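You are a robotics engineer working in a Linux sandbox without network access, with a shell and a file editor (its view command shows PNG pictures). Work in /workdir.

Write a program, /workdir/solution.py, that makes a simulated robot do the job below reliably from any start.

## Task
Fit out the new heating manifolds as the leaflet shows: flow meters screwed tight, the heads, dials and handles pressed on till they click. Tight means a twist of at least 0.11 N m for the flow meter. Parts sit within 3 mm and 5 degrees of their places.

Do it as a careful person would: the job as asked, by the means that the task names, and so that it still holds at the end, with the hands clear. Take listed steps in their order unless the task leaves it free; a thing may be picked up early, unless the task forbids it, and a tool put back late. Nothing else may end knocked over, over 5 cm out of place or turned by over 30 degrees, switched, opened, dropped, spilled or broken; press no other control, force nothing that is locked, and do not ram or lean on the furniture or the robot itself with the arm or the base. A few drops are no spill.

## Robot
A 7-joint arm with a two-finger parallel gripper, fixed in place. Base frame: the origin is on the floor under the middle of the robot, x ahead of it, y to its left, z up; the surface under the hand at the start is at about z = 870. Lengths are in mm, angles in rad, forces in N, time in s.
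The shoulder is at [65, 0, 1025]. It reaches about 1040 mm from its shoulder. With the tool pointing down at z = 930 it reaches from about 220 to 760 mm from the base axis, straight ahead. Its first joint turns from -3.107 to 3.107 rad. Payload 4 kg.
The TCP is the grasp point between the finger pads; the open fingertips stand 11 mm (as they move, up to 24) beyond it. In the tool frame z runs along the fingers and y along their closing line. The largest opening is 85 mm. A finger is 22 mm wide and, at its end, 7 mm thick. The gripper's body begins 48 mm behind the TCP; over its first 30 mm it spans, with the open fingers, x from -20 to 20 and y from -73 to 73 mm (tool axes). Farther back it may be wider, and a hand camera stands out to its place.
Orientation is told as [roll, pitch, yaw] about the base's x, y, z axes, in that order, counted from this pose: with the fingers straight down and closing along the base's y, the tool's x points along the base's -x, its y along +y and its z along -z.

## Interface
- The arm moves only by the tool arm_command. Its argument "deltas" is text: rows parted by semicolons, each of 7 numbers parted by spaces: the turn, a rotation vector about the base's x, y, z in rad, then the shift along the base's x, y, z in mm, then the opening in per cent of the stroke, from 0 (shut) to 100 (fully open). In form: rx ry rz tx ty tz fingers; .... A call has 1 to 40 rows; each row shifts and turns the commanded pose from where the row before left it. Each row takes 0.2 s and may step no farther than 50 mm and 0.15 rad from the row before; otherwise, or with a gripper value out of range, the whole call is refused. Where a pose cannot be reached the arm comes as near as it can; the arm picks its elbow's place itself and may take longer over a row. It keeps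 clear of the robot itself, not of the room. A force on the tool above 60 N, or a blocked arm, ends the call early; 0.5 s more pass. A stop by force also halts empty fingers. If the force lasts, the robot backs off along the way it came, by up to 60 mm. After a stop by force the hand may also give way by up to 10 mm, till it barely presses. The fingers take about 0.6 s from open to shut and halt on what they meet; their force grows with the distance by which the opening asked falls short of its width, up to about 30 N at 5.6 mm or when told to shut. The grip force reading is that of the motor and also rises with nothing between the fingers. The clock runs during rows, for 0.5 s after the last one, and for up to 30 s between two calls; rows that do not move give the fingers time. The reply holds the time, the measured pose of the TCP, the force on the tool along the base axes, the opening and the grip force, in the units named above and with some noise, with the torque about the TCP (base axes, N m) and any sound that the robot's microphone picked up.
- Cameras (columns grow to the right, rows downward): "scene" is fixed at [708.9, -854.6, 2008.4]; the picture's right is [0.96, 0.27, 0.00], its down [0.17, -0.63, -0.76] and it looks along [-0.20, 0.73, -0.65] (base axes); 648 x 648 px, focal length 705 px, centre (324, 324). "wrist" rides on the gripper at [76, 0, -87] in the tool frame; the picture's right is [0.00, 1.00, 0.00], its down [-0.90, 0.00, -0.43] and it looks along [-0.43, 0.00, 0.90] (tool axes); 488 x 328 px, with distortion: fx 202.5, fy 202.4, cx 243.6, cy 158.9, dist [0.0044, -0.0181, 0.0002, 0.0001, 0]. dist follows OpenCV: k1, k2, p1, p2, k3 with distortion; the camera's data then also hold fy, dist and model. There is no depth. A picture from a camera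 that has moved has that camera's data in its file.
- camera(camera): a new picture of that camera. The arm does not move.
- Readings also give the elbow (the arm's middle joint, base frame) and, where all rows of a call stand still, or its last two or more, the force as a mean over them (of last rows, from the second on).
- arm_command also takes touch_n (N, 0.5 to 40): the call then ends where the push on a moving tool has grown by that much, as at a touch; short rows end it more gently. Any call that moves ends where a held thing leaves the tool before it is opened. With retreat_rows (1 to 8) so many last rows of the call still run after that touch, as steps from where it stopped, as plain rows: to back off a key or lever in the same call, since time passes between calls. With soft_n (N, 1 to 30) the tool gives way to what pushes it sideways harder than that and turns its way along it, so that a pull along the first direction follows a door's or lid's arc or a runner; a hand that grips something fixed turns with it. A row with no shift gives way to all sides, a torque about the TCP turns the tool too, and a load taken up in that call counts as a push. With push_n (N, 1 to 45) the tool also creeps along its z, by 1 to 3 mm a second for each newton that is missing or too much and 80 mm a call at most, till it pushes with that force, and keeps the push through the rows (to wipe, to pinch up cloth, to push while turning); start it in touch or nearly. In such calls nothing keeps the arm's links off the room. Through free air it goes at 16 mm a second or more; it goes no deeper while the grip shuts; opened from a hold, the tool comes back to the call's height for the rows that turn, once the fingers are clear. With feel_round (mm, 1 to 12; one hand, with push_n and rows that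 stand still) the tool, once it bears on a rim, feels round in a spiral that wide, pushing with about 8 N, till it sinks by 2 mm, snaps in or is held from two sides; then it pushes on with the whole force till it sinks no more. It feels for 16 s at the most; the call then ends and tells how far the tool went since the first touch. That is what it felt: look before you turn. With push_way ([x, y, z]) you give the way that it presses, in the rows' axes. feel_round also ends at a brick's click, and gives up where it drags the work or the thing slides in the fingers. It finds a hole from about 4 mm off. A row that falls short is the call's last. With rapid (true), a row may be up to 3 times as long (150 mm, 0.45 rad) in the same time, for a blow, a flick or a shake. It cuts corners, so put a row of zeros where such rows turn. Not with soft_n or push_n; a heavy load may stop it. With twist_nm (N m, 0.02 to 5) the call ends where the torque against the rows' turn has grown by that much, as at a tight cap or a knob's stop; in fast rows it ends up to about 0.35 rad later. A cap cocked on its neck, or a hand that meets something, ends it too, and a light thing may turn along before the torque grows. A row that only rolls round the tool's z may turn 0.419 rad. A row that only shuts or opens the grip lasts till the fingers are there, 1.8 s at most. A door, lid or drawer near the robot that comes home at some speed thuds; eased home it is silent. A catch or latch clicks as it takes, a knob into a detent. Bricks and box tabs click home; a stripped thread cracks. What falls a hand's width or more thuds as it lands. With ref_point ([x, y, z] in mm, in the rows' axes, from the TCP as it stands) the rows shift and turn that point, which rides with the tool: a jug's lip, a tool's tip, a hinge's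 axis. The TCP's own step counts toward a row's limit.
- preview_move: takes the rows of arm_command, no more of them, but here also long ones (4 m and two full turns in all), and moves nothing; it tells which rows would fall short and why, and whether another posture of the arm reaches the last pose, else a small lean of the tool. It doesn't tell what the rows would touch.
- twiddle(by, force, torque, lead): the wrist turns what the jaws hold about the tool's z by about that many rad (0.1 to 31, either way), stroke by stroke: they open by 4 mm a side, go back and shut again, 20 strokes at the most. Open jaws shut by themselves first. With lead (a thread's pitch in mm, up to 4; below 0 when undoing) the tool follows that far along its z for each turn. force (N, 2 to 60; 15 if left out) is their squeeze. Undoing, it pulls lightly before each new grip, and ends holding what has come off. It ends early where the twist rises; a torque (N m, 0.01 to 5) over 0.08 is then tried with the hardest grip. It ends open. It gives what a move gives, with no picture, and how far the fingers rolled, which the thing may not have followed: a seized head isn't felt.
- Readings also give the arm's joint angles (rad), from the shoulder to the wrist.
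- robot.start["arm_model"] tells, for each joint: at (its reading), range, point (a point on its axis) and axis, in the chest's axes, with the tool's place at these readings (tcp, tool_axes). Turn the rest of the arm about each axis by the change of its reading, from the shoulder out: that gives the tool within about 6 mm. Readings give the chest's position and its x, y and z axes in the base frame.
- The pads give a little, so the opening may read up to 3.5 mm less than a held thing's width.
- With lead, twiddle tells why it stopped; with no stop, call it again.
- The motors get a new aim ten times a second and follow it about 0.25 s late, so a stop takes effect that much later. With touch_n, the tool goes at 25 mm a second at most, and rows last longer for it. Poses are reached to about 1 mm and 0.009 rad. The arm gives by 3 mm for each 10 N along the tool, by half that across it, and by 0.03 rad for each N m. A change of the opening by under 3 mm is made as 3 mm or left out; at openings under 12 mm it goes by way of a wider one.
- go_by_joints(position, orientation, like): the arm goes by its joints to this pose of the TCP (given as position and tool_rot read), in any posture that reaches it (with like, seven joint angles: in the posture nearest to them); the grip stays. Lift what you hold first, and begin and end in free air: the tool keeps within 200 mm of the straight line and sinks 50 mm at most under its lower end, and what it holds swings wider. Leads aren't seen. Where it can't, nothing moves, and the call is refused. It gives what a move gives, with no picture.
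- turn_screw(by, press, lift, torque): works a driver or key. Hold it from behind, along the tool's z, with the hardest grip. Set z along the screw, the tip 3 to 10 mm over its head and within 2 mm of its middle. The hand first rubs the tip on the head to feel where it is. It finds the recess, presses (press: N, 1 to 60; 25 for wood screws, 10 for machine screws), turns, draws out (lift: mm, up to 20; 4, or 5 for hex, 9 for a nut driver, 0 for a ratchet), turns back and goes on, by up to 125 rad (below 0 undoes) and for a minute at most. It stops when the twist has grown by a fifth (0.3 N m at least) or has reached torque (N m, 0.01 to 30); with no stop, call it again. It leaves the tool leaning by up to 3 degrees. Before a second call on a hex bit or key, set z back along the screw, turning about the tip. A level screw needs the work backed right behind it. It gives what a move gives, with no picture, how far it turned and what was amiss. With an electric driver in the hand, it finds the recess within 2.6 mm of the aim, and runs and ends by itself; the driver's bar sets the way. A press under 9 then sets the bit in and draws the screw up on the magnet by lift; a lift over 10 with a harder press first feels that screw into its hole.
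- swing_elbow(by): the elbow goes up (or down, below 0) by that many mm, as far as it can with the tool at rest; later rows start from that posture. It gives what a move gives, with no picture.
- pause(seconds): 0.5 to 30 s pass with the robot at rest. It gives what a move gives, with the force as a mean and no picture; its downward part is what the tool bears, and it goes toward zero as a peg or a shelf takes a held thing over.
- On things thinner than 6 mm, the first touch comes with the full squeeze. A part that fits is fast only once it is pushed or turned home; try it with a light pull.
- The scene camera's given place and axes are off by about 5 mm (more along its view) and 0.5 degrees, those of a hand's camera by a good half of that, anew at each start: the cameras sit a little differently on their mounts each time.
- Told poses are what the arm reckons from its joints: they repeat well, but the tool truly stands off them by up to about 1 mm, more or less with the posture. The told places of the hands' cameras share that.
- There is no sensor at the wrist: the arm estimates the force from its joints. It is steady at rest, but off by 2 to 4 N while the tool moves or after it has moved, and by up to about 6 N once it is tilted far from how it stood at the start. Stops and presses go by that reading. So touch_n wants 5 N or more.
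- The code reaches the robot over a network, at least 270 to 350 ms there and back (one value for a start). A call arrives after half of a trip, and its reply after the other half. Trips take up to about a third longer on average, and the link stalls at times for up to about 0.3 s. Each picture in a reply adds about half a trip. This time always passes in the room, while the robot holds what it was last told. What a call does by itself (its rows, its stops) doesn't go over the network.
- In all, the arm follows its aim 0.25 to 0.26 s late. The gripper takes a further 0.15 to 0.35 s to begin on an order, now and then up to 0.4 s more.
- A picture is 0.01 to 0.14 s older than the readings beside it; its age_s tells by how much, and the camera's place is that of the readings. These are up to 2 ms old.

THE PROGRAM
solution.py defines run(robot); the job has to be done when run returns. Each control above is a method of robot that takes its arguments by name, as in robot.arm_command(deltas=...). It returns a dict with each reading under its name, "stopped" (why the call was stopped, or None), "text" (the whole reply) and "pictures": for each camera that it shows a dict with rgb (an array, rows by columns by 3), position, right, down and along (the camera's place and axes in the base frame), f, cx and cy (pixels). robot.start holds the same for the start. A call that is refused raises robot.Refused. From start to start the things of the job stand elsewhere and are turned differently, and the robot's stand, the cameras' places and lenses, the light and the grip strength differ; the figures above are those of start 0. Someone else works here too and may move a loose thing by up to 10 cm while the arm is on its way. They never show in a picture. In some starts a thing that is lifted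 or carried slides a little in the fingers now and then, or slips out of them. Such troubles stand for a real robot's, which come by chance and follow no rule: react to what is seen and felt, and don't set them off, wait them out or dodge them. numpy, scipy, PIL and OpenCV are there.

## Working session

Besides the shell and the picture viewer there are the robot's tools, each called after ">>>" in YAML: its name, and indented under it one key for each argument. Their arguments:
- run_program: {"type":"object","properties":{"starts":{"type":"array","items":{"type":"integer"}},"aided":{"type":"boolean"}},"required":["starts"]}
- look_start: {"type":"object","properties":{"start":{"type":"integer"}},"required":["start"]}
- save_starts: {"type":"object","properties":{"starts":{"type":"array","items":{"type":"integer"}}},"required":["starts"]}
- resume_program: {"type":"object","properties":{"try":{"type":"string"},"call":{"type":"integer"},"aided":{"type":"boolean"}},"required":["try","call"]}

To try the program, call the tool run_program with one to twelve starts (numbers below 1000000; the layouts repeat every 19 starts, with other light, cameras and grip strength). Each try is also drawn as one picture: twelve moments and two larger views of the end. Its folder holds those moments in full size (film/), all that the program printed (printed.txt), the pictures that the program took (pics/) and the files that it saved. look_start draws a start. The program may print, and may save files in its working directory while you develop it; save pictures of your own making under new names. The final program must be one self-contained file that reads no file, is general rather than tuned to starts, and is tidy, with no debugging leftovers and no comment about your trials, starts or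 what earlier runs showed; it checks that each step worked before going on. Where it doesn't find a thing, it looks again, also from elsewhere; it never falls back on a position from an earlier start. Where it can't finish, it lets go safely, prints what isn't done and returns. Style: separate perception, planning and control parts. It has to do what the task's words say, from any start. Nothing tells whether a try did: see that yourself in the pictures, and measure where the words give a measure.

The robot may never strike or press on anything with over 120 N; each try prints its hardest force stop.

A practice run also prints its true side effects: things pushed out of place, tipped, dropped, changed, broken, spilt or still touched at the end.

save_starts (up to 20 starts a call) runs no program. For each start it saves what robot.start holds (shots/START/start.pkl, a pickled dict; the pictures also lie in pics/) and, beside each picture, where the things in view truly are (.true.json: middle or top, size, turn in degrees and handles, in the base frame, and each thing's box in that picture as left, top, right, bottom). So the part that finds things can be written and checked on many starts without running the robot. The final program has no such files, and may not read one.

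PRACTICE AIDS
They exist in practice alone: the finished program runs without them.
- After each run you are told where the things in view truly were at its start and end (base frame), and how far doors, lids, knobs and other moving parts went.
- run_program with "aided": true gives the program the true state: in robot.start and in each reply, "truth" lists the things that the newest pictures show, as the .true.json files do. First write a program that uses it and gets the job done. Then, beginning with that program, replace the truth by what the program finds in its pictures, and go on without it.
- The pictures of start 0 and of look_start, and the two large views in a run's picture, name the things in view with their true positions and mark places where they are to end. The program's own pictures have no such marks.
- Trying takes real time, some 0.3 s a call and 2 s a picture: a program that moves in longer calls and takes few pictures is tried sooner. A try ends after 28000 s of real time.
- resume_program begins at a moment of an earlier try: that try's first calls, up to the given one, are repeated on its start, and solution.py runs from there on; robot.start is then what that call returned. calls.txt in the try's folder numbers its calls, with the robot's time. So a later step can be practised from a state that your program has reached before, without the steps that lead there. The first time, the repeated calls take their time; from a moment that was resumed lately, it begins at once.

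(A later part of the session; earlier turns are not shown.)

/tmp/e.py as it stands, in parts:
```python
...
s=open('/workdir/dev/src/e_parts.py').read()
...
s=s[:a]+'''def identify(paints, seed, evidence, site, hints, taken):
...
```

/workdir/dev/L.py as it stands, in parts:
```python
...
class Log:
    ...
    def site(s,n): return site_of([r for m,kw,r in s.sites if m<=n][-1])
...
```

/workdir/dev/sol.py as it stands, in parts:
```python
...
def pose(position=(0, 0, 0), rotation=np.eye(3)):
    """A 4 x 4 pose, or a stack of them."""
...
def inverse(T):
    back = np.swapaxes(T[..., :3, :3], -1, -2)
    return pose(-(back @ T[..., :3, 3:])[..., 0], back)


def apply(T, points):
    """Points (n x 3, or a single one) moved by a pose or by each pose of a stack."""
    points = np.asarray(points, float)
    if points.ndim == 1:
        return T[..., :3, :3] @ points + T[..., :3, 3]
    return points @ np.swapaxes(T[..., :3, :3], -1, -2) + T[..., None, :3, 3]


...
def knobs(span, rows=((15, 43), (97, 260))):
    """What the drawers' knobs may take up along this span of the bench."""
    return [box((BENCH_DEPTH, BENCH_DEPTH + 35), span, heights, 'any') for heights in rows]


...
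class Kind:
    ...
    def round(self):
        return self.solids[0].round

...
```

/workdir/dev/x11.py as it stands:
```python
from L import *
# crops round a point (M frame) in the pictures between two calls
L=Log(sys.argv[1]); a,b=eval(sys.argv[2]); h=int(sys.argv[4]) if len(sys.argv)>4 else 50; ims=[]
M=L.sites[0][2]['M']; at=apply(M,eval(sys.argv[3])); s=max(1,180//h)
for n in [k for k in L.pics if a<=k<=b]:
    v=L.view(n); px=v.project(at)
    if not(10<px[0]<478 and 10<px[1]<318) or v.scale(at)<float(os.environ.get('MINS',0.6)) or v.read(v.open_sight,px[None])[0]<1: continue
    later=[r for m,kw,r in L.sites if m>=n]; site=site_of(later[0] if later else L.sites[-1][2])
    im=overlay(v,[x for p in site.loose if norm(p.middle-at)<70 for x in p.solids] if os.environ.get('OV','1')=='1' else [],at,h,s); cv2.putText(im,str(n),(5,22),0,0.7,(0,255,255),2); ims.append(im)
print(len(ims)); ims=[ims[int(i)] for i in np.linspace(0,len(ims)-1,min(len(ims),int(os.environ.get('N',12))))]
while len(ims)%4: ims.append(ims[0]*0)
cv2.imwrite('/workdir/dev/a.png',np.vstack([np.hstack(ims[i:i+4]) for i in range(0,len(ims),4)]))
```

```bash
cd /workdir/runs; f(){ echo "== $1 $2"; awk -v a=$2 -v b=$3 '$1>=a && $1<=b' 026_start$1/trace.txt | grep -v "inhand same\|hard to get" | sed 's/TROUBLE in advance //; s/Trouble the//' | cut -c1-150 | head -${4:-14}; }; f 6 1089 1200 22; f 2 518 700 26; f 9 618 740 14; grep -n "meter\[2[3-6]" 026_start3/trace.txt | head -8 | cut -c1-200
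```

```text
== 6 1089
1089 2891s   Slip PRACTICE DROP at [-17, 19, 136] ['carry', '_dropping_ferry']
1100 2912s   ROUND red dial LOST red dial[-32,169,45] t46 m0.54
1105 2923s plan red dial[-32,169,45] t46 m0.54 TRUE[6.3,-1.2,-15.0] t0 c16.4 w40/56 sl45 lean1 -> hole0 [63, 167] 1.3s
1110 2933s    red dial is not where it was at [-24, 173, 109] ['take', 'reach_for']
1122 2957s   ROUND red dial LOST red dial[-32,169,45] t46 m0.54
1160 3037s SEARCH red dial red dial[-32,169,45] t46 m0.54
1166 3056s plan red dial[-32,169,45] t46 m0.54 TRUE[6.3,-1.2,-15.0] t0 c16.5 w40/56 sl30 lean17 -> hole0 [63, 167] 1.4s
1170 3065s    red dial is not where it was at [-7, 174, 106] ['take', 'reach_for']
1181 3087s   ROUND red dial LOST red dial[-32,169,45] t46 m0.54
1185 3096s plan red dial[-32,169,45] t46 m0.54 TRUE[6.3,-1.2,-15.0] t0 c17.3 w40/56 sl45 lean1 -> hole0 [63, 167] 1.3s
1191 3113s    red dial is not where it was at [-24, 173, 109] ['take', 'reach_for']
1195 3119s plan red dial[-4,96,32] t46 m0.89 TRUE[-0.8,0.7,-1.7] t46 c6.3 w40/56 sl30 lean20 -> hole0 [63, 167] 0.9s
== 2 518
518 1186s   Slip PRACTICE DROP at [50, -141, 156] ['carry', '_dropping_ferry']
529 1210s   ROUND valve head LOST head[98,-409,20] t90 m0.77; head[160,-266,20] t90 m0.80
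532 1218s plan head[160,-266,20] t90 m0.89 TRUE[0.1,0.4,-0.1] t90 c11.1 w40/56 sl105 lean15 -> flat90 [160, -285] 2.7s
538 1232s   reach TRUE[-0.2,-0.2,0.1] t90 short 0.2
546 1251s   lowered -0.1 snapthud
552 1260s plan head[160,-261,20] t90 m0.81 TRUE[-0.0,0.3,-0.1] t90 c5.7 w40/56 sl45 lean45 -> flat0 [160, -260] 1.3s
562 1287s   reach TRUE[-0.3,-0.1,-0.2] t90 short 0.9
571 1310s   lowered -0.4 snapthud
577 1319s plan head[161,-261,25] t0 m0.94 TRUE[0.5,-0.1,-0.6] t0 c0.2 w40/56 sl0 lean0 -> fit0 [42, -133] 0.3s
586 1340s   reach TRUE[-0.2,0.2,0.6] t0 short 1.1
590 1350s   Slip the part slipped out of the fingers at [138, -213, 88] ['carry', '_dropping_ferry']
603 1374s   ROUND valve head LOST head[136,-233,25] t0 m0.95; head[98,-410,20] t90 m0.74
606 1381s plan head[137,-232,25] t0 m0.85 TRUE[-0.6,-0.1,-0.6] t0 c0.2 w40/56 sl0 lean0 -> fit0 [42, -133] 0.2s
615 1401s   reach TRUE[-0.1,0.5,0.6] t0 short 1.1
623 1421s   lowered 7.3 
625 1424s   press_on True 6.7  
627 1428s   THUMB
631 1435s   lowered 6.4 
635 1442s   TROUBLE in press_home Miss the valve head did not click at [42, -133, 169] []
635 1442s   Miss the valve head did not click at [42, -133, 169] ['fit', 'press_home']
645 1467s   ROUND valve head LOST head[98,-410,20] t90 m0.74; head[42,-133,98] t0 m0.77
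649 1478s plan head[42,-134,98] t0 m0.80 TRUE[-0.3,0.5,1.7] t1 c0.2 w40/56 sl0 lean0 -> fit0 [42, -133] 0.3s
657 1498s   reach TRUE[-0.0,0.3,-1.6] t1 short 1.1
665 1512s   lowered 4.4 
667 1515s   press_on True 3.6  
669 1519s   THUMB
== 9 618
618 1430s   Slip PRACTICE DROP at [42, -133, 150] ['carry', '_dropping_ferry']
625 1442s   ROUND valve head  head[218,-235,20] t90 m0.79; head[182,427,20] t90 m0.38; head[41,-132,100] t3 m0.93; head[-3,-51,32] t88 m0.69
627 1446s plan head[39,-132,98] t0 m0.88 TRUE[2.7,0.5,2.0] t4 c0.3 w40/56 sl0 lean0 -> fit0 [42, -133] 0.3s
635 1466s   reach TRUE[-0.2,-1.5,0.4] t4 short 0.6
643 1486s   lowered 6.0 
645 1490s   press_on True -0.8 snap 
648 1494s   seat 5 True TRUE[1.0,0.5,-0.5] t0
652 1500s plan head[218,-235,20] t90 m0.83 TRUE[1.4,0.6,-0.1] t90 c11.7 w40/56 sl120 lean30 -> flat90 [52, -398] 1.0s
661 1519s   reach TRUE[0.7,-1.2,0.6] t90 short 1.0
669 1538s   lowered -0.4 snap
678 1552s plan head[35,-421,20] t90 m0.87 TRUE[1.2,0.5,-0.2] t90 c5.5 w40/56 sl45 lean45 -> flat0 [40, -420] 0.8s
688 1581s   reach TRUE[0.8,0.9,0.8] t90 short 1.4
697 1604s   lowered 0.1 snap
703 1612s plan head[40,-419,25] t0 m0.88 TRUE[1.2,0.0,-0.6] t0 c0.2 w40/56 sl0 lean0 -> fit0 [42, -183] 0.3s
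167:875 2021s   ROUND flow meter  meter[210,-46,14] t99 m0.80; meter[253,-125,14] t98 m0.77; meter[1,-109,36] t0 m0.90
175:919 2118s   ROUND flow meter  meter[210,-46,14] t99 m0.80; meter[253,-125,14] t98 m0.77; meter[-11,-82,27] t99 m0.80
194:1017 2425s plan meter[253,-124,14] t98 m0.85 TRUE[0.9,-0.4,-0.4] t99 NONE 2.1s
203:1061 2521s   ROUND flow meter  meter[253,-124,14] t98 m0.85; meter[-42,-158,92] t0 m0.91
210:1097 2687s plan meter[253,-124,14] t99 m0.79 TRUE[0.9,-0.4,-0.4] t99 NONE 2.0s
213:1103 2700s plan meter[253,-124,14] t99 m0.82 TRUE[0.9,-0.3,-0.4] t99 NONE 1.6s
216:1109 2712s plan meter[252,-124,14] t99 m0.81 TRUE[1.1,-0.4,-0.4] t99 NONE 2.3s
219:1115 2724s plan meter[253,-124,14] t98 m0.82 TRUE[0.8,-0.3,-0.4] t99 NONE 2.1s
```

```bash
cd /workdir/runs; f(){ echo "== $1 $2"; awk -v a=$2 -v b=$3 '$1>=a && $1<=b' 026_start$1/trace.txt | grep -v "inhand same\|hard to get" | sed 's/TROUBLE in advance //; s/Trouble the//' | cut -c1-150 | head -${4:-14}; }; f 6 960 1089 22; f 2 669 800 30; cd ../dev; python - <<'EOF'
from L import *
L=Log('26_3'); s=L.site(1100); Mi=inverse(s.manifold)
for p in s.loose: print(p.kind.name,apply(Mi,p.middle).round(),(Mi@p.pose)[:3,2].round(2))
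print([(apply(Mi@s.bench,k.pose[:3,3]).round().tolist(),k.half[1]) for k in s.knobs[::2]])
EOF
python x11.py 26_3 "1090,1120" "(253,-124,14)" 60
```

```text
== 6 960
966 2407s   reach TRUE[-0.6,-0.5,-0.3] t0 short 0.3
975 2432s   lowered 4.3 
982 2546s   screw_in True 0.0  3.526
984 2548s   seat 10 True TRUE[-0.7,-0.2,-0.3] t0
988 2554s plan meter[163,141,14] t98 m0.87 TRUE[0.1,-0.6,-0.4] t98 c7.8 w27/43 sl60 lean38 -> hole0 [63, 167] 0.9s
995 2572s   reach TRUE[-0.0,0.0,0.6] t98 short 0.5
1004 2596s   lowered 0.1 
1010 2606s plan meter[64,167,36] t0 m0.94 TRUE[-0.5,-0.7,0.3] t0 c0.2 w27/43 sl0 lean0 -> fit0 [-42, -208] 0.4s
1021 2634s   reach TRUE[-0.4,-0.8,-0.3] t0 short 0.6
1029 2654s   lowered 4.0 
1036 2758s   screw_in True 1.3  3.508
1038 2760s   seat 11 True TRUE[-0.4,0.2,-0.3] t0
1042 2768s plan blue dial[-32,171,33] t0 m0.84 TRUE[-0.5,0.2,-0.7] t0 NONE 0.8s
1046 2776s plan blue dial[-32,171,33] t0 m0.84 TRUE[-0.5,0.2,-0.7] t0 NONE 0.6s
1046 2776s   SHOVE None 0.0s
1046 2776s   Trouble no grip on the blue dial at [-58, 197, 142] []
1050 2788s plan blue dial[-32,171,33] t0 m0.84 TRUE[-0.5,0.2,-0.7] t0 NONE 0.5s
1050 2788s   SHOVE None 0.0s
1050 2788s   Trouble no grip on the blue dial at [-59, 197, 142] []
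1054 2799s plan blue dial[-32,171,33] t0 m0.84 TRUE[-0.5,0.2,-0.7] t0 NONE 0.4s
1054 2799s   SHOVE None 0.0s
1054 2799s   Trouble no grip on the blue dial at [-58, 197, 142] []
== 2 669
669 1519s   THUMB
673 1526s   lowered 5.5 
677 1532s   TROUBLE in press_home Miss the valve head did not click at [42, -132, 167] []
677 1532s   Miss the valve head did not click at [42, -132, 167] ['fit', 'press_home']
687 1554s   ROUND valve head LOST head[98,-410,20] t90 m0.74; head[42,-133,99] t3 m0.80
692 1566s plan head[42,-134,99] t3 m0.69 TRUE[-0.1,0.3,0.0] t3 c0.2 w40/56 sl0 lean3 -> fit0 [42, -183] 0.4s
701 1589s   reach TRUE[1.1,0.0,-1.7] t3 short 0.6
710 1612s   lowered 11.1 
712 1616s   press_on True 2.4 snap 
715 1619s   seat 6 True TRUE[-0.1,0.6,-0.7] t0
719 1625s plan head[98,-409,20] t90 m0.83 TRUE[-0.1,0.0,-0.1] t90 c6.6 w40/56 sl75 lean15 -> flat0 [60, -420] 1.2s
725 1637s   reach TRUE[-0.1,0.1,0.1] t90 short 0.8
733 1657s   lowered 0.1 snap
739 1668s plan head[59,-419,25] t0 m0.82 TRUE[0.3,-0.2,-0.6] t0 c0.2 w40/56 sl0 lean0 -> fit0 [42, -233] 0.3s
749 1691s   reach TRUE[0.3,-0.3,0.6] t0 short 0.2
753 1700s   Slip the part slipped out of the fingers at [129, -353, 87] ['carry', '_dropping_ferry']
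764 1720s   ROUND valve head LOST head[88,-400,20] t90 m0.76
766 1724s plan head[88,-400,20] t90 m0.92 TRUE[0.2,0.6,-0.1] t90 c5.4 w40/56 sl45 lean45 -> flat0 [60, -420] 0.6s
776 1745s   reach TRUE[0.4,-0.3,0.5] t90 short 1.0
785 1767s   lowered -0.1 snap
791 1776s plan head[60,-420,25] t0 m0.85 TRUE[-0.8,-0.1,-0.6] t0 c0.2 w40/56 sl0 lean0 -> fit0 [42, -233] 0.4s
798 1787s   reach TRUE[0.2,0.7,0.6] t0 short 0.7
blue dial [159. 122.  24.] [ 0. -0.  1.]
valve head [  4. 461.  20.] [-0.42  0.91 -0.  ]
blue handle [  19. -369.    8.] [ 0.78 -0.63 -0.  ]
red dial [ -85. -820.   19.] [0.48 0.54 0.69]
red dial [ 65. 225.  33.] [ 0. -0.  1.]
red handle [ -72. -582.    8.] [ 0.15  0.99 -0.  ]
flow meter [ 253. -124.   14.] [-0.08 -0.99 -0.15]
blue dial [71. 15. 32.] [ 0.87 -0.49 -0.  ]
[([263.0, -810.0, 29.0], np.float64(90.0)), ([263.0, -605.0, 29.0], np.float64(17.0)), ([263.0, -429.0, 29.0], np.float64(19.0)), ([263.0, -292.0, 29.0], np.float64(18.0)), ([263.0, -156.0, 29.0], np.float64(18.0)), ([263.0, -18.0, 29.0], np.float64(16.0)), ([263.0, 157.0, 29.0], np.float64(17.0)), ([263.0, 293.0, 29.0], np.float64(19.0)), ([263.0, 424.0, 29.0], np.float64(22.0)), ([263.0, 567.0, 29.0], np.float64(17.0)), ([263.0, 672.0, 29.0], np.float64(28.0))]
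9
```

View /workdir/dev/a.png

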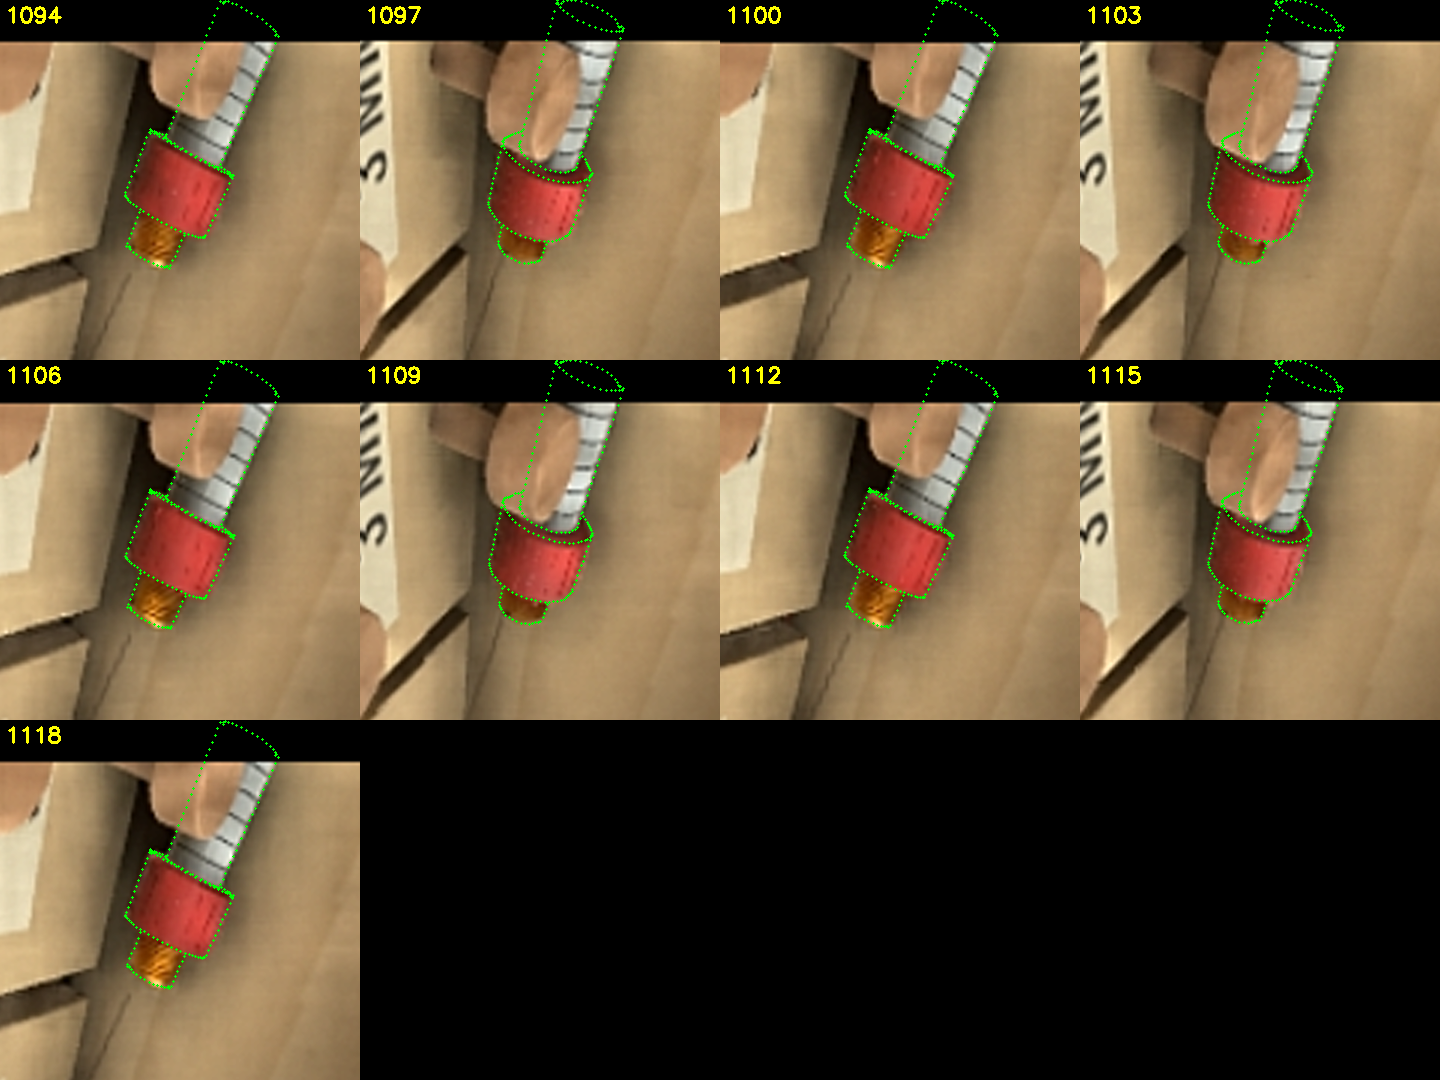

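```bash
cd /workdir; ls dev dev/src; wc -l dev/src/*.py
```

```text
dev:
L.py
a.png
a1.png
a1.py
a2.png
a2.py
a3.py
a4.py
a5.py
a6.py
b.png
b1.py
b2.py
b3.py
b4.py
b5.py
base.py
brass.pkl
build.py
c1.py
c2.py
c3.py
c4.py
c5.npy
cal1.py
channel.pkl
col.py
collect.py
data.py
dr1.py
drops_026.pkl
droptest.py
e1.py
e2.py
e3.py
e4.py
e5.py
e6.py
e7.py
e8.py
ed.py
found.pkl
foundA.pkl
foundB.pkl
found_all.pkl
h1.py
h2.py
h3.py
i1.py
i2.py
i3.py
i4.py
i5.py
i6.py
ih0.pkl
ih1.pkl
inhand.pkl
k1.py
k2.py
knobs.pkl
leaf0.png
lw1.py
lw2.py
m1.py
mk_setups.py
mont.py
o1.py
o1.txt
o2.py
o2.txt
o3.py
o4.py
p1.py
p2.py
pf.out
pf.py
pk1.py
q1.py
q10.py
q11.py
q12.py
q13.py
q2.py
q3.py
q4.py
q5.py
q6.py
q7.py
q8.py
q9.py
rec.py
replay.py
room_only.py
s1.py
s10.py
s11.py
s12.py
s13.py
s14.py
s15.py
s2.py
s3.py
s4.py
s5.py
s6.py
s7.py
s8.py
s9.py
sc0.png
sc12.png
sc16.png
sc4.png
sc8.png
se0.pkl
se1.pkl
seat.pkl
setups
sites.pkl
sl1.py
sol.py
src
src_w10
src_w11a
src_w8
swings.pkl
t1.py
t10.py
t2.py
t3.py
t4.py
t5.py
t6.py
t7.py
t8.py
t9.py
tr.sh
tw.pkl
u1.py
v.py
w1.py
w2.py
x1.py
x10.py
x11.py
x12.py
x13.py
x2.py
x3.py
x4.py
x5.py
x6.py
x7.py
x8.py
x9.py
xa.py
xb.py

dev/src:
a_geometry.py
b_models.py
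c_view.py
d_site.py
e_parts.py
g_motion.py
h_grasp.py
j_arm.py
k_skills.py
   293 dev/src/a_geometry.py
   287 dev/src/b_models.py
   179 dev/src/c_view.py
   304 dev/src/d_site.py
   395 dev/src/e_parts.py
   281 dev/src/g_motion.py
   462 dev/src/h_grasp.py
   185 dev/src/j_arm.py
   506 dev/src/k_skills.py
  2892 total
```

```bash
cd /workdir/dev; cat src/k_skills.py
```

```text
# =============================================================================
# Control: looking round, taking, setting down and fastening
# =============================================================================

class Lookout:
    """Moves the hand's camera about and keeps the site up to date."""

    # Target in the manifolds' frame, distance, the camera's side, and the picture's upward way.
    MANIFOLD_VIEWS = [((0, -170, 60), 190, Z, -Y), ((0, -110, 60), 200, Z + 0.6 * X, Y),
                      ((0, 20, 50), 190, Z, X), ((0, 210, 20), 210, Z + 0.5 * X, -Y),
                      ((0, 230, 20), 220, Z, Y)]
    SEAT_VIEWS = [((0, y, 90), 190, Z + 0.7 * side * X, -side * X)
                  for y, side in ((30, -1), (-150, -1), (-150, 1), (30, 1))]

    def __init__(self, pilot, site):
        self.pilot, self.arm, self.site = pilot, pilot.arm, site
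        self.sweeps = 0

    def views_of(self, frame_pose, outlooks):
        axes = frame_pose[:3, :3]
        views = [self.pilot.view(apply(frame_pose, target), distance, axes @ side, axes @ upward)
                 for target, distance, side, upward in outlooks]
        return [view for view in views if view]

    def find_manifolds(self):
        """Finds the manifolds from afar and makes sure of them from above. Returns that picture."""
        site, shoulder = self.site, self.pilot.kinematics.shoulder
        for _ in range(2):
            for _, guess in spot_manifold([self.arm.look_from_afar()]):
                if guess[:3, 0] @ (guess[:3, 3] - shoulder) > 0:
                    site.place(guess)
                    views = self.views_of(guess, [((0, -100, 40), 300, Z, X)])
                    if views and self.settle(views, manifold_landmarks(), guess, 60)[0] > 7:
                        return views
        raise Trouble('the manifolds were not found')

    @staticmethod
    def settle(views, landmarks, guess, span):
        yaws = yaw_of(guess) + np.arange(-8, 9) * 0.025
        return search_layers(views, landmarks, guess[:2, 3], span, yaws, 2)[0]

    def measure_fixtures(self):
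        """Finds the manifolds and the block, and how the camera sits. Returns the pictures."""
        site, views = self.site, self.find_manifolds()
        site.place(self.settle(views, manifold_landmarks(), site.manifold, 60)[1])
        for aside in (0, 25, -25):
            views += self.views_of(site.manifold @ pose((aside, aside, 0)), self.MANIFOLD_VIEWS)
            manifold = self.settle(views, manifold_landmarks(), site.manifold, 20)[1]
            block = self.settle(views, block_landmarks(), manifold @ pose((0, 165, 0)), 110)[1]
            places, correction, counts = calibrate(views, [manifold, block], [MANIFOLD_RINGS, BLOCK_RINGS])
            if min(counts) >= 8:
                site.place(places[0])
                site.block, self.arm.correction = places[1], correction
                return views
        raise Trouble('the manifolds and the block could not be measured')

    def set_up(self):
        """Measures the manifolds, the block and the bench, and finds the parts."""
        site, views = self.site, self.measure_fixtures()
        for view in views:
            view.layers.clear()
        views += self.sweep()
        site.bench = find_bench(views, site.manifold)
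        site.knobs, site.clutter = find_knobs(views, site.bench), find_clutter(views, site)
        review(views, site)
        site.bare = find_bare(views, site)
        for kind in STOCK:
            if kind in site.missing():
                self.search(kind)

    def sweep(self):
        """Pictures along the bench, in turn over its front and its back; anew from other places."""
        self.sweeps += 1
        ends = 550 + 50 * (self.sweeps // 2 % 3)
        return self.views_of(self.site.bench, [
            (((40, 280)[(i + self.sweeps) % 2], y, 0), 280, Z, Y * np.sign(y))
            for i, y in enumerate(np.linspace(ends, -ends, 10))])

    def search(self, kind):
        """Looks for a missing part into the nooks of the manifolds, and then all along the bench."""
        aside = Z + 0.25 * heading(2.4 * self.sweeps)
        nooks = [((0, y, 30), 210, aside, X) for y in (-240, -140, -40, 70)]
        review(self.views_of(self.site.manifold, nooks), self.site)
        if kind in self.site.missing():
            review(self.sweep(), self.site)

    def look_round(self, point, kind):
        """Looks for a part that has gone astray near a point, from one side after another."""
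        spot, views = point * (1, 1, 0) + Z * (self.site.floor(point) + 20), []
        for distance, lean in ((220, 0 * X), (260, 0.4 * Y), (260, -0.4 * Y), (300, -0.3 * X)):
            view = self.pilot.view(spot, distance, Z + self.site.manifold[:3, :3] @ lean)
            if view:
                views.append(view)
                review(views, self.site)
            if kind not in self.site.missing():
                return

    def inspect(self, part):
        """Looks closely at a part, from two sides if it is not as it seemed. Returns the pictures."""
        known, side, views = replace(part), Z, []
        for _ in range(2):
            view = self.pilot.view(known.middle, 165, side, blockers=self.site.scenery([part]))
            if view is None:
                break
            views.append(view)
            review(views, self.site, part)
            if part in self.site.parts and part.near(known) and not (part.setbacks or part.doubtful):
                break
            side = Z + 0.6 * unit(np.cross(Z, view.eye - known.middle + X))
        return views

    def check_seats(self, seats, views):
        """Gives up the seats on which the pictures show no part."""
        for seat in seats:
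            covered = any(other.base is seat and other.part for other in self.site.seats)
            if seat.part and not covered and not seated(seat, views, self.site):
                self.site.vacate(seat)

    def check_all_seats(self):
        self.check_seats(self.site.seats, self.views_of(self.site.manifold, self.SEAT_VIEWS))


class Hand:
    """Takes parts, sets them down and fastens them."""

    TOUCH = 7.0
    TIGHT = 0.25        # N m
    PITCH = 1.5

    def __init__(self, pilot, planner, site):
        self.pilot, self.arm, self.planner, self.site = pilot, pilot.arm, planner, site
        self.part = self.grip = None

    def hold(self, part, grip):
        """Notes what is in the fingers, and how."""
        self.part, self.grip = part, grip
        self.arm.holding = part is not None
        self.pilot.cargo = part and grip.cargo(part.kind)

    @property
    def attitude(self):
        """The pose of the held part."""
        return self.arm.tool @ inverse(self.grip.tool)

    def reach_for(self, part, pick, views):
        """Brings the open fingers round a part. Returns the pose aimed at, and the one to back off to."""
        arm, planned = self.arm, part.pose
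        self.pilot.approach(pick.posture, pick.path, pick.opening)
        view = arm.look()
        seen = track(part, views + [view], self.site)
        if seen is None:
            review([view], self.site)
            raise Trouble(f'the {part.kind.name} is not where it was')
        part.pose = seen
        near, tool = self.planner.adjusted(part, pick, seen @ inverse(planned))
        if tool is None:
            raise Trouble('the way in is not clear')
        arm.glide(near)
        if self.creep(tool, 5, self.TOUCH + 1) > 4:
            arm.glide(near, step=10)
            raise Trouble('the fingers met something')
        if arm.stopped:
            arm.shift(unit((near - tool)[:3, 3]) * 1.5)
        return seen @ inverse(planned) @ pick.path[2], near

    def take(self, part, pick, views):
        """Picks a part up."""
        arm = self.arm
        part.tried.append(pick.path[2])
        aim, near = self.reach_for(part, pick, views)
        arm.set_opening(0)
        gripped = arm.tool
        if abs(arm.opening - pick.grip.width) < 4:
            offset = apply(inverse(aim), gripped[:3, 3]) * (1, 0, 1)
            self.site.parts.remove(part)
            self.hold(part, replace(pick.grip, tool=pick.grip.tool @ pose(offset)))
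            if self.creep(shifted(gripped, pick.way_out * self.planner.STANDOFF), 5, 18) < 12:
                part.history.append(part.pose)
                return
            self.creep(gripped, 5, 18)
            self.site.parts.append(part)
            self.hold(None, None)
        arm.set_opening(pick.opening)
        arm.glide(near, step=10)
        raise Trouble(f'the {part.kind.name} could not be lifted')

    def shove(self, part, shove):
        """Pushes a part along with the shut fingertips."""
        arm, way = self.arm, unit(shove.shift)
        self.pilot.approach(shove.posture, shove.path, 0)
        if self.creep(shove.path[2], 4, self.TOUCH) < 3:
            left = self.creep(shifted(arm.tool, shove.shift + self.planner.RUN_UP * way), 4, 10)
            part.pose = shifted(part.pose, way * max(norm(shove.shift) - left, 0))
            arm.shift(-3 * way)
        arm.shift((shove.path[1] - shove.path[2])[:3, 3], step=10)

    def creep(self, tool, step, touch):
        """Goes toward a pose until something pushes back. Returns how much of the way is left."""
        self.arm.glide(tool, step=step, touch_n=touch)
        return norm((tool - self.arm.tool)[:3, 3])

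    def check_hold(self):
        """Looks how the part sits in the fingers now. An insert does not stand out against its port."""
        arm, kind = self.arm, self.part.kind
        if abs(arm.opening - self.grip.width) > 4.5:
            raise Trouble(f'the {kind.name} has twisted in the fingers')
        expected = self.attitude
        seen = expected if kind is INSERT else fit_in_hand(kind, expected, arm.look(), self.site)
        if seen is not expected:
            self.hold(self.part, replace(self.grip, tool=inverse(seen) @ arm.tool))

    def carry(self, landing, seat):
        """Brings the held part close by where it is to go, which may change on the way."""
        for _ in range(3):
            self.pilot.ferry(landing.posture, landing.path)
            before = self.grip
            self.check_hold()
            if self.planner.still_lands(self.part, self.grip, before, landing):
                return landing
            landing = self.replan(seat)
        raise Trouble(f'the {self.part.kind.name} keeps shifting in the fingers')

    def replan(self, seat):
        rests = self.planner.rests(self.part, seat, self.attitude)
        landing = self.planner.landing(self.part, self.grip, rests, 60.0)
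        if landing is None:
            raise Trouble(f'no place for the {self.part.kind.name}')
        return landing

    def lower(self, tool):
        """Lowers the tool gently to a pose, or a little beyond. Returns how far short it touched."""
        self.arm.glide(shifted(tool, Z * max(self.short_of(tool), 25)))
        for _ in range(3):
            before = self.short_of(tool)
            self.creep(shifted(tool, -Z * 4), 2.5, self.TOUCH)
            if self.short_of(tool) < 17 or before - self.short_of(tool) < 2:
                break
        return self.short_of(tool)

    def ease_off(self):
        """Takes the load off the tool after a push."""
        self.arm.shift(Z * 0.35 * max(self.arm.force[2], 0))

    def short_of(self, tool):
        return self.arm.tool[2, 3] - tool[2, 3]

    def feel_in(self, force, reach=4):
        self.arm.hold(5, push_n=force, push_way=[0, 0, -1], feel_round=reach)

    def let_go(self, place):
        """Opens the fingers and draws them off the part, which is left in this pose."""
        arm, part, width = self.arm, self.part, max(self.grip.width, self.arm.opening)
        part.pose = place
        self.site.parts.append(part)
        self.hold(None, None)
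        if arm.asked == 0:
            arm.set_opening(width + self.planner.RELEASE)
        arm.shift(self.planner.way_off(part, arm.tool, arm.asked), step=10)

    def set_down(self, landing):
        """Leaves the held part on the bench or in the block."""
        tool = landing.pose @ self.grip.tool
        if self.lower(tool) > 6 and landing.manner == 'hole':
            self.feel_in(10, 6)
        self.let_go(shifted(landing.pose, Z * self.short_of(tool)) if self.short_of(tool) > 6 else landing.pose)

    def put_aside(self):
        """Gets rid of the held part in a safe way, however it sits in the fingers."""
        arm = self.arm
        for _ in range(3):
            with suppress(Trouble):
                landing = self.replan(None)
                self.pilot.ferry(landing.posture, landing.path)
                self.set_down(landing)
            if not arm.holding:
                return
        self.pilot.rise()
        ways = self.planner.free_spots(self.part)[0] - self.attitude[:3, 3]
        way = min(ways, key=norm, default=-Z * (arm.tool[2, 3] - BENCH_LEVEL))
        self.creep(shifted(arm.tool, way * (1, 1, 0)), 20, 2 * self.TOUCH)
        self.creep(shifted(arm.tool, Z * (way[2] - 40)), 5, self.TOUCH)
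        self.let_go(self.attitude)

    def fit(self, landing):
        """Puts the held part on its seat, lets it go and leaves it fast."""
        part = self.part
        start = {INSERT: self.enter, METER: self.screw_in}.get(part.kind, self.press_on)
        for reach in (4, 8):
            tool = landing.pose @ self.grip.tool
            self.arm.sounds = ''
            if start(tool, reach):
                self.let_go(landing.pose)
                if start == self.press_on and not self.arm.clicked:
                    self.press_home(part)
                return
            self.ease_off()
            self.creep(shifted(self.arm.tool, Z * (35 - self.short_of(tool))), 2.5, 20)
            before = self.grip
            self.check_hold()
            if not self.planner.still_lands(part, self.grip, before, landing):
                break
        raise Miss(f'the {part.kind.name} did not go on')

    def enter(self, tool, reach, force=10):
        """Lowers the part on to its seat, feeling for the way in if need be. Tells if it got in."""
        kind = self.part.kind
        halfway, touch = (kind.proud + kind.rim) / 2, self.lower(tool)
        if touch > halfway:
            self.feel_in(force, reach)
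        return self.short_of(tool) <= max(halfway, touch - 0.7 * (kind.rim - kind.proud))

    def press(self, force):
        self.arm.hold(8, push_n=force, push_way=[0, 0, -1])
        self.ease_off()

    def press_on(self, tool, reach):
        """Presses the part on as hard as the grip bears. Tells if it has at least got in."""
        entered = self.enter(tool, reach, 20)
        if not self.arm.clicked:
            self.press(26)
        return entered or self.arm.clicked

    def press_home(self, part):
        """Presses harder, with the shut fingertips, on a part that has not clicked yet."""
        arm = self.arm
        top = apply(part.pose, Z * (part.kind.length + fingertip(0)))
        tool = pose(top, frame(-Z, arm.tool[:3, 0]))
        arm.glide(shifted(tool, Z * 30))
        arm.set_opening(0)
        self.lower(tool)
        self.press(40)
        arm.shift(Z * 30)
        arm.set_opening(50)
        if not arm.clicked:
            raise Miss(f'the {part.kind.name} did not click')

    def screw_in(self, tool, reach):
        """Screws the meter in till it is tight. One that jams at the start is undone again."""
        arm, seat = self.arm, tool @ inverse(self.grip.tool)
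        if not self.enter(tool, reach):
            return False
        arm.holding = False
        if self.twist(seat, 1, self.TIGHT) > 14 and 'twist' in arm.stopped:
            return True
        self.twist(seat, -1, 2 * self.TIGHT)
        if 'come off' not in arm.stopped:
            self.let_go(seat)
            raise Miss('the flow meter went neither in nor out')
        arm.set_opening(0)
        perch = pose(apply(seat, Z * METER.proud), self.attitude[:3, :3])
        self.hold(self.part, replace(self.grip, tool=inverse(perch) @ arm.tool))
        return False

    def twist(self, seat, way, torque):
        """Turns the meter on a seat in or out till it stops or comes off. Returns the angle turned.

        The fingers creep up the collar, so they are set back on it after every few strokes.
        """
        arm, turned = self.arm, 0.0
        collar = apply(seat, Z * (METER.tips + 1 + fingertip(self.grip.width)))
        for _ in range(6):
            arm.send('twiddle', by=5 * way, force=20, torque=torque, lead=way * self.PITCH)
            turned += abs(arm.reading['fingers rolled'])
            arm.asked = arm.opening
            if 'twist' in arm.stopped or 'come off' in arm.stopped:
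                break
            if arm.opening < self.grip.width + 8:
                arm.set_opening(self.grip.width + 12)
            self.creep(pose(collar, frame(-Z, arm.tool[:3, 0])), 3, 10)
        return turned


# =============================================================================
# The job
# =============================================================================

class Job:
    """Takes the steps of the leaflet in their order, and deals with what goes wrong."""

    TRIES = 18      # picks for one seat
    AWKWARD = 20    # the cost of a pick from which on a part had better be pushed into the open

    def __init__(self, robot):
        self.arm, self.site = Arm(robot), Site()
        kinematics = Kinematics(robot.start)
        router = Router(kinematics, self.site)
        self.planner = Planner(kinematics, self.site, router)
        self.pilot = Pilot(self.arm, router)
        self.lookout = Lookout(self.pilot, self.site)
        self.hand = Hand(self.pilot, self.planner, self.site)

    def advance(self, part, seat):
        """Takes a part one step nearer to its seat or, with none, to a handier place."""
        views = self.lookout.inspect(part)
        if part not in self.site.parts:
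            raise Trouble(f'the {part.kind.name} is not where it was')
        pick = self.planner.pick(part, seat)
        if pick is None or (pick.cost > self.AWKWARD and part.setbacks < 3):
            if not part.setbacks:
                raise Trouble(f'the {part.kind.name} is hard to get at; others go first')
            shove = self.planner.shove(part, pick.cost - 2 if pick else np.inf)
            if shove:
                part.setbacks += 1
                self.hand.shove(part, shove)
                return
        if pick is None:
            raise Trouble(f'no grip on the {part.kind.name}')
        self.hand.take(part, pick, views)
        if seat and pick.grip.fitting:
            seat.visited = True
        landing = self.hand.carry(pick.landing, seat)
        if landing.manner == 'fit':
            self.hand.fit(landing)
            self.site.fill(seat, part)
            self.lookout.check_seats([seat], [self.arm.look()])
        else:
            self.hand.set_down(landing)

    def attempt(self, part, seat):
        try:
            self.advance(part, seat)
        except Trouble:
            part.setbacks += 1
            self.recover(part)

    def recover(self, part):
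        """Frees the hand after a step went wrong, and finds out where the part has got to."""
        if self.arm.holding:
            with suppress(Trouble):
                self.hand.put_aside()
        spot = self.arm.tool[:3, 3] if self.hand.part else part.middle
        self.hand.hold(None, None)
        with suppress(Trouble):
            self.pilot.rise()
            if part.kind in self.site.missing():
                self.arm.set_opening(STROKE)
                self.arm.send('pause', seconds=2)
                self.lookout.look_round(spot, part.kind)

    def hemmed_in(self, part):
        """Whether a part will be hard to get at once the manifolds are partly fitted."""
        distance = PLATE.moved(self.site.manifold).distance(part.middle * (1, 1, 0) + Z * BENCH_LEVEL)
        return part.kind is not INSERT and distance < (50 if part.tilt > 0.3 else 10)

    def make_room(self):
        for _ in range(self.TRIES):
            parts = [part for part in self.site.loose if self.hemmed_in(part) and part.setbacks < 6]
            if parts:
                self.attempt(min(parts, key=lambda part: part.setbacks), None)

    @staticmethod
    def bother(part):
        return part.setbacks / 2 + 2 * (part.tilt > 0.3) + 3 * part.doubtful - part.merit

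    def fill(self, seat):
        searches = 0
        for _ in range(self.TRIES):
            parts = [part for part in self.site.loose if part.kind is seat.kind
                     and (not part.doubtful or part.setbacks <= 2 * searches or searches == 3)]
            if not seat.vacant or (not parts and searches == 3):
                return
            if parts:
                self.attempt(min(parts, key=self.bother), seat)
            else:
                searches += 1
                self.lookout.search(seat.kind)

    def work(self):
        self.lookout.set_up()
        self.make_room()
        for _ in range(2):
            for seat in self.site.seats:
                self.fill(seat)
            self.lookout.check_all_seats()
            if not self.undone():
                return

    def undone(self):
        seats = self.site.seats or seats_on(np.eye(4))
        return [seat.kind.name for seat in seats if seat.part is None]

    def stand_back(self):
        """Leaves the hand empty, open and well clear of the work."""
        if self.arm.holding:
            with suppress(Trouble):
                self.hand.put_aside()
        self.hand.hold(None, None)
        if self.site.bench is not None:
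            with suppress(Trouble):
                self.pilot.rise()
                self.arm.shift(Z * 40, touch_n=15)
                self.arm.set_opening(STROKE)


def run(robot):
    job = Job(robot)
    try:
        job.work()
    except Trouble as trouble:
        print(f'Stopped: {trouble}.')
    finally:
        job.stand_back()
        undone = job.undone()
        print('Not fitted: ' + ', '.join(undone) + '.' if undone else 'All parts are fitted.')
```

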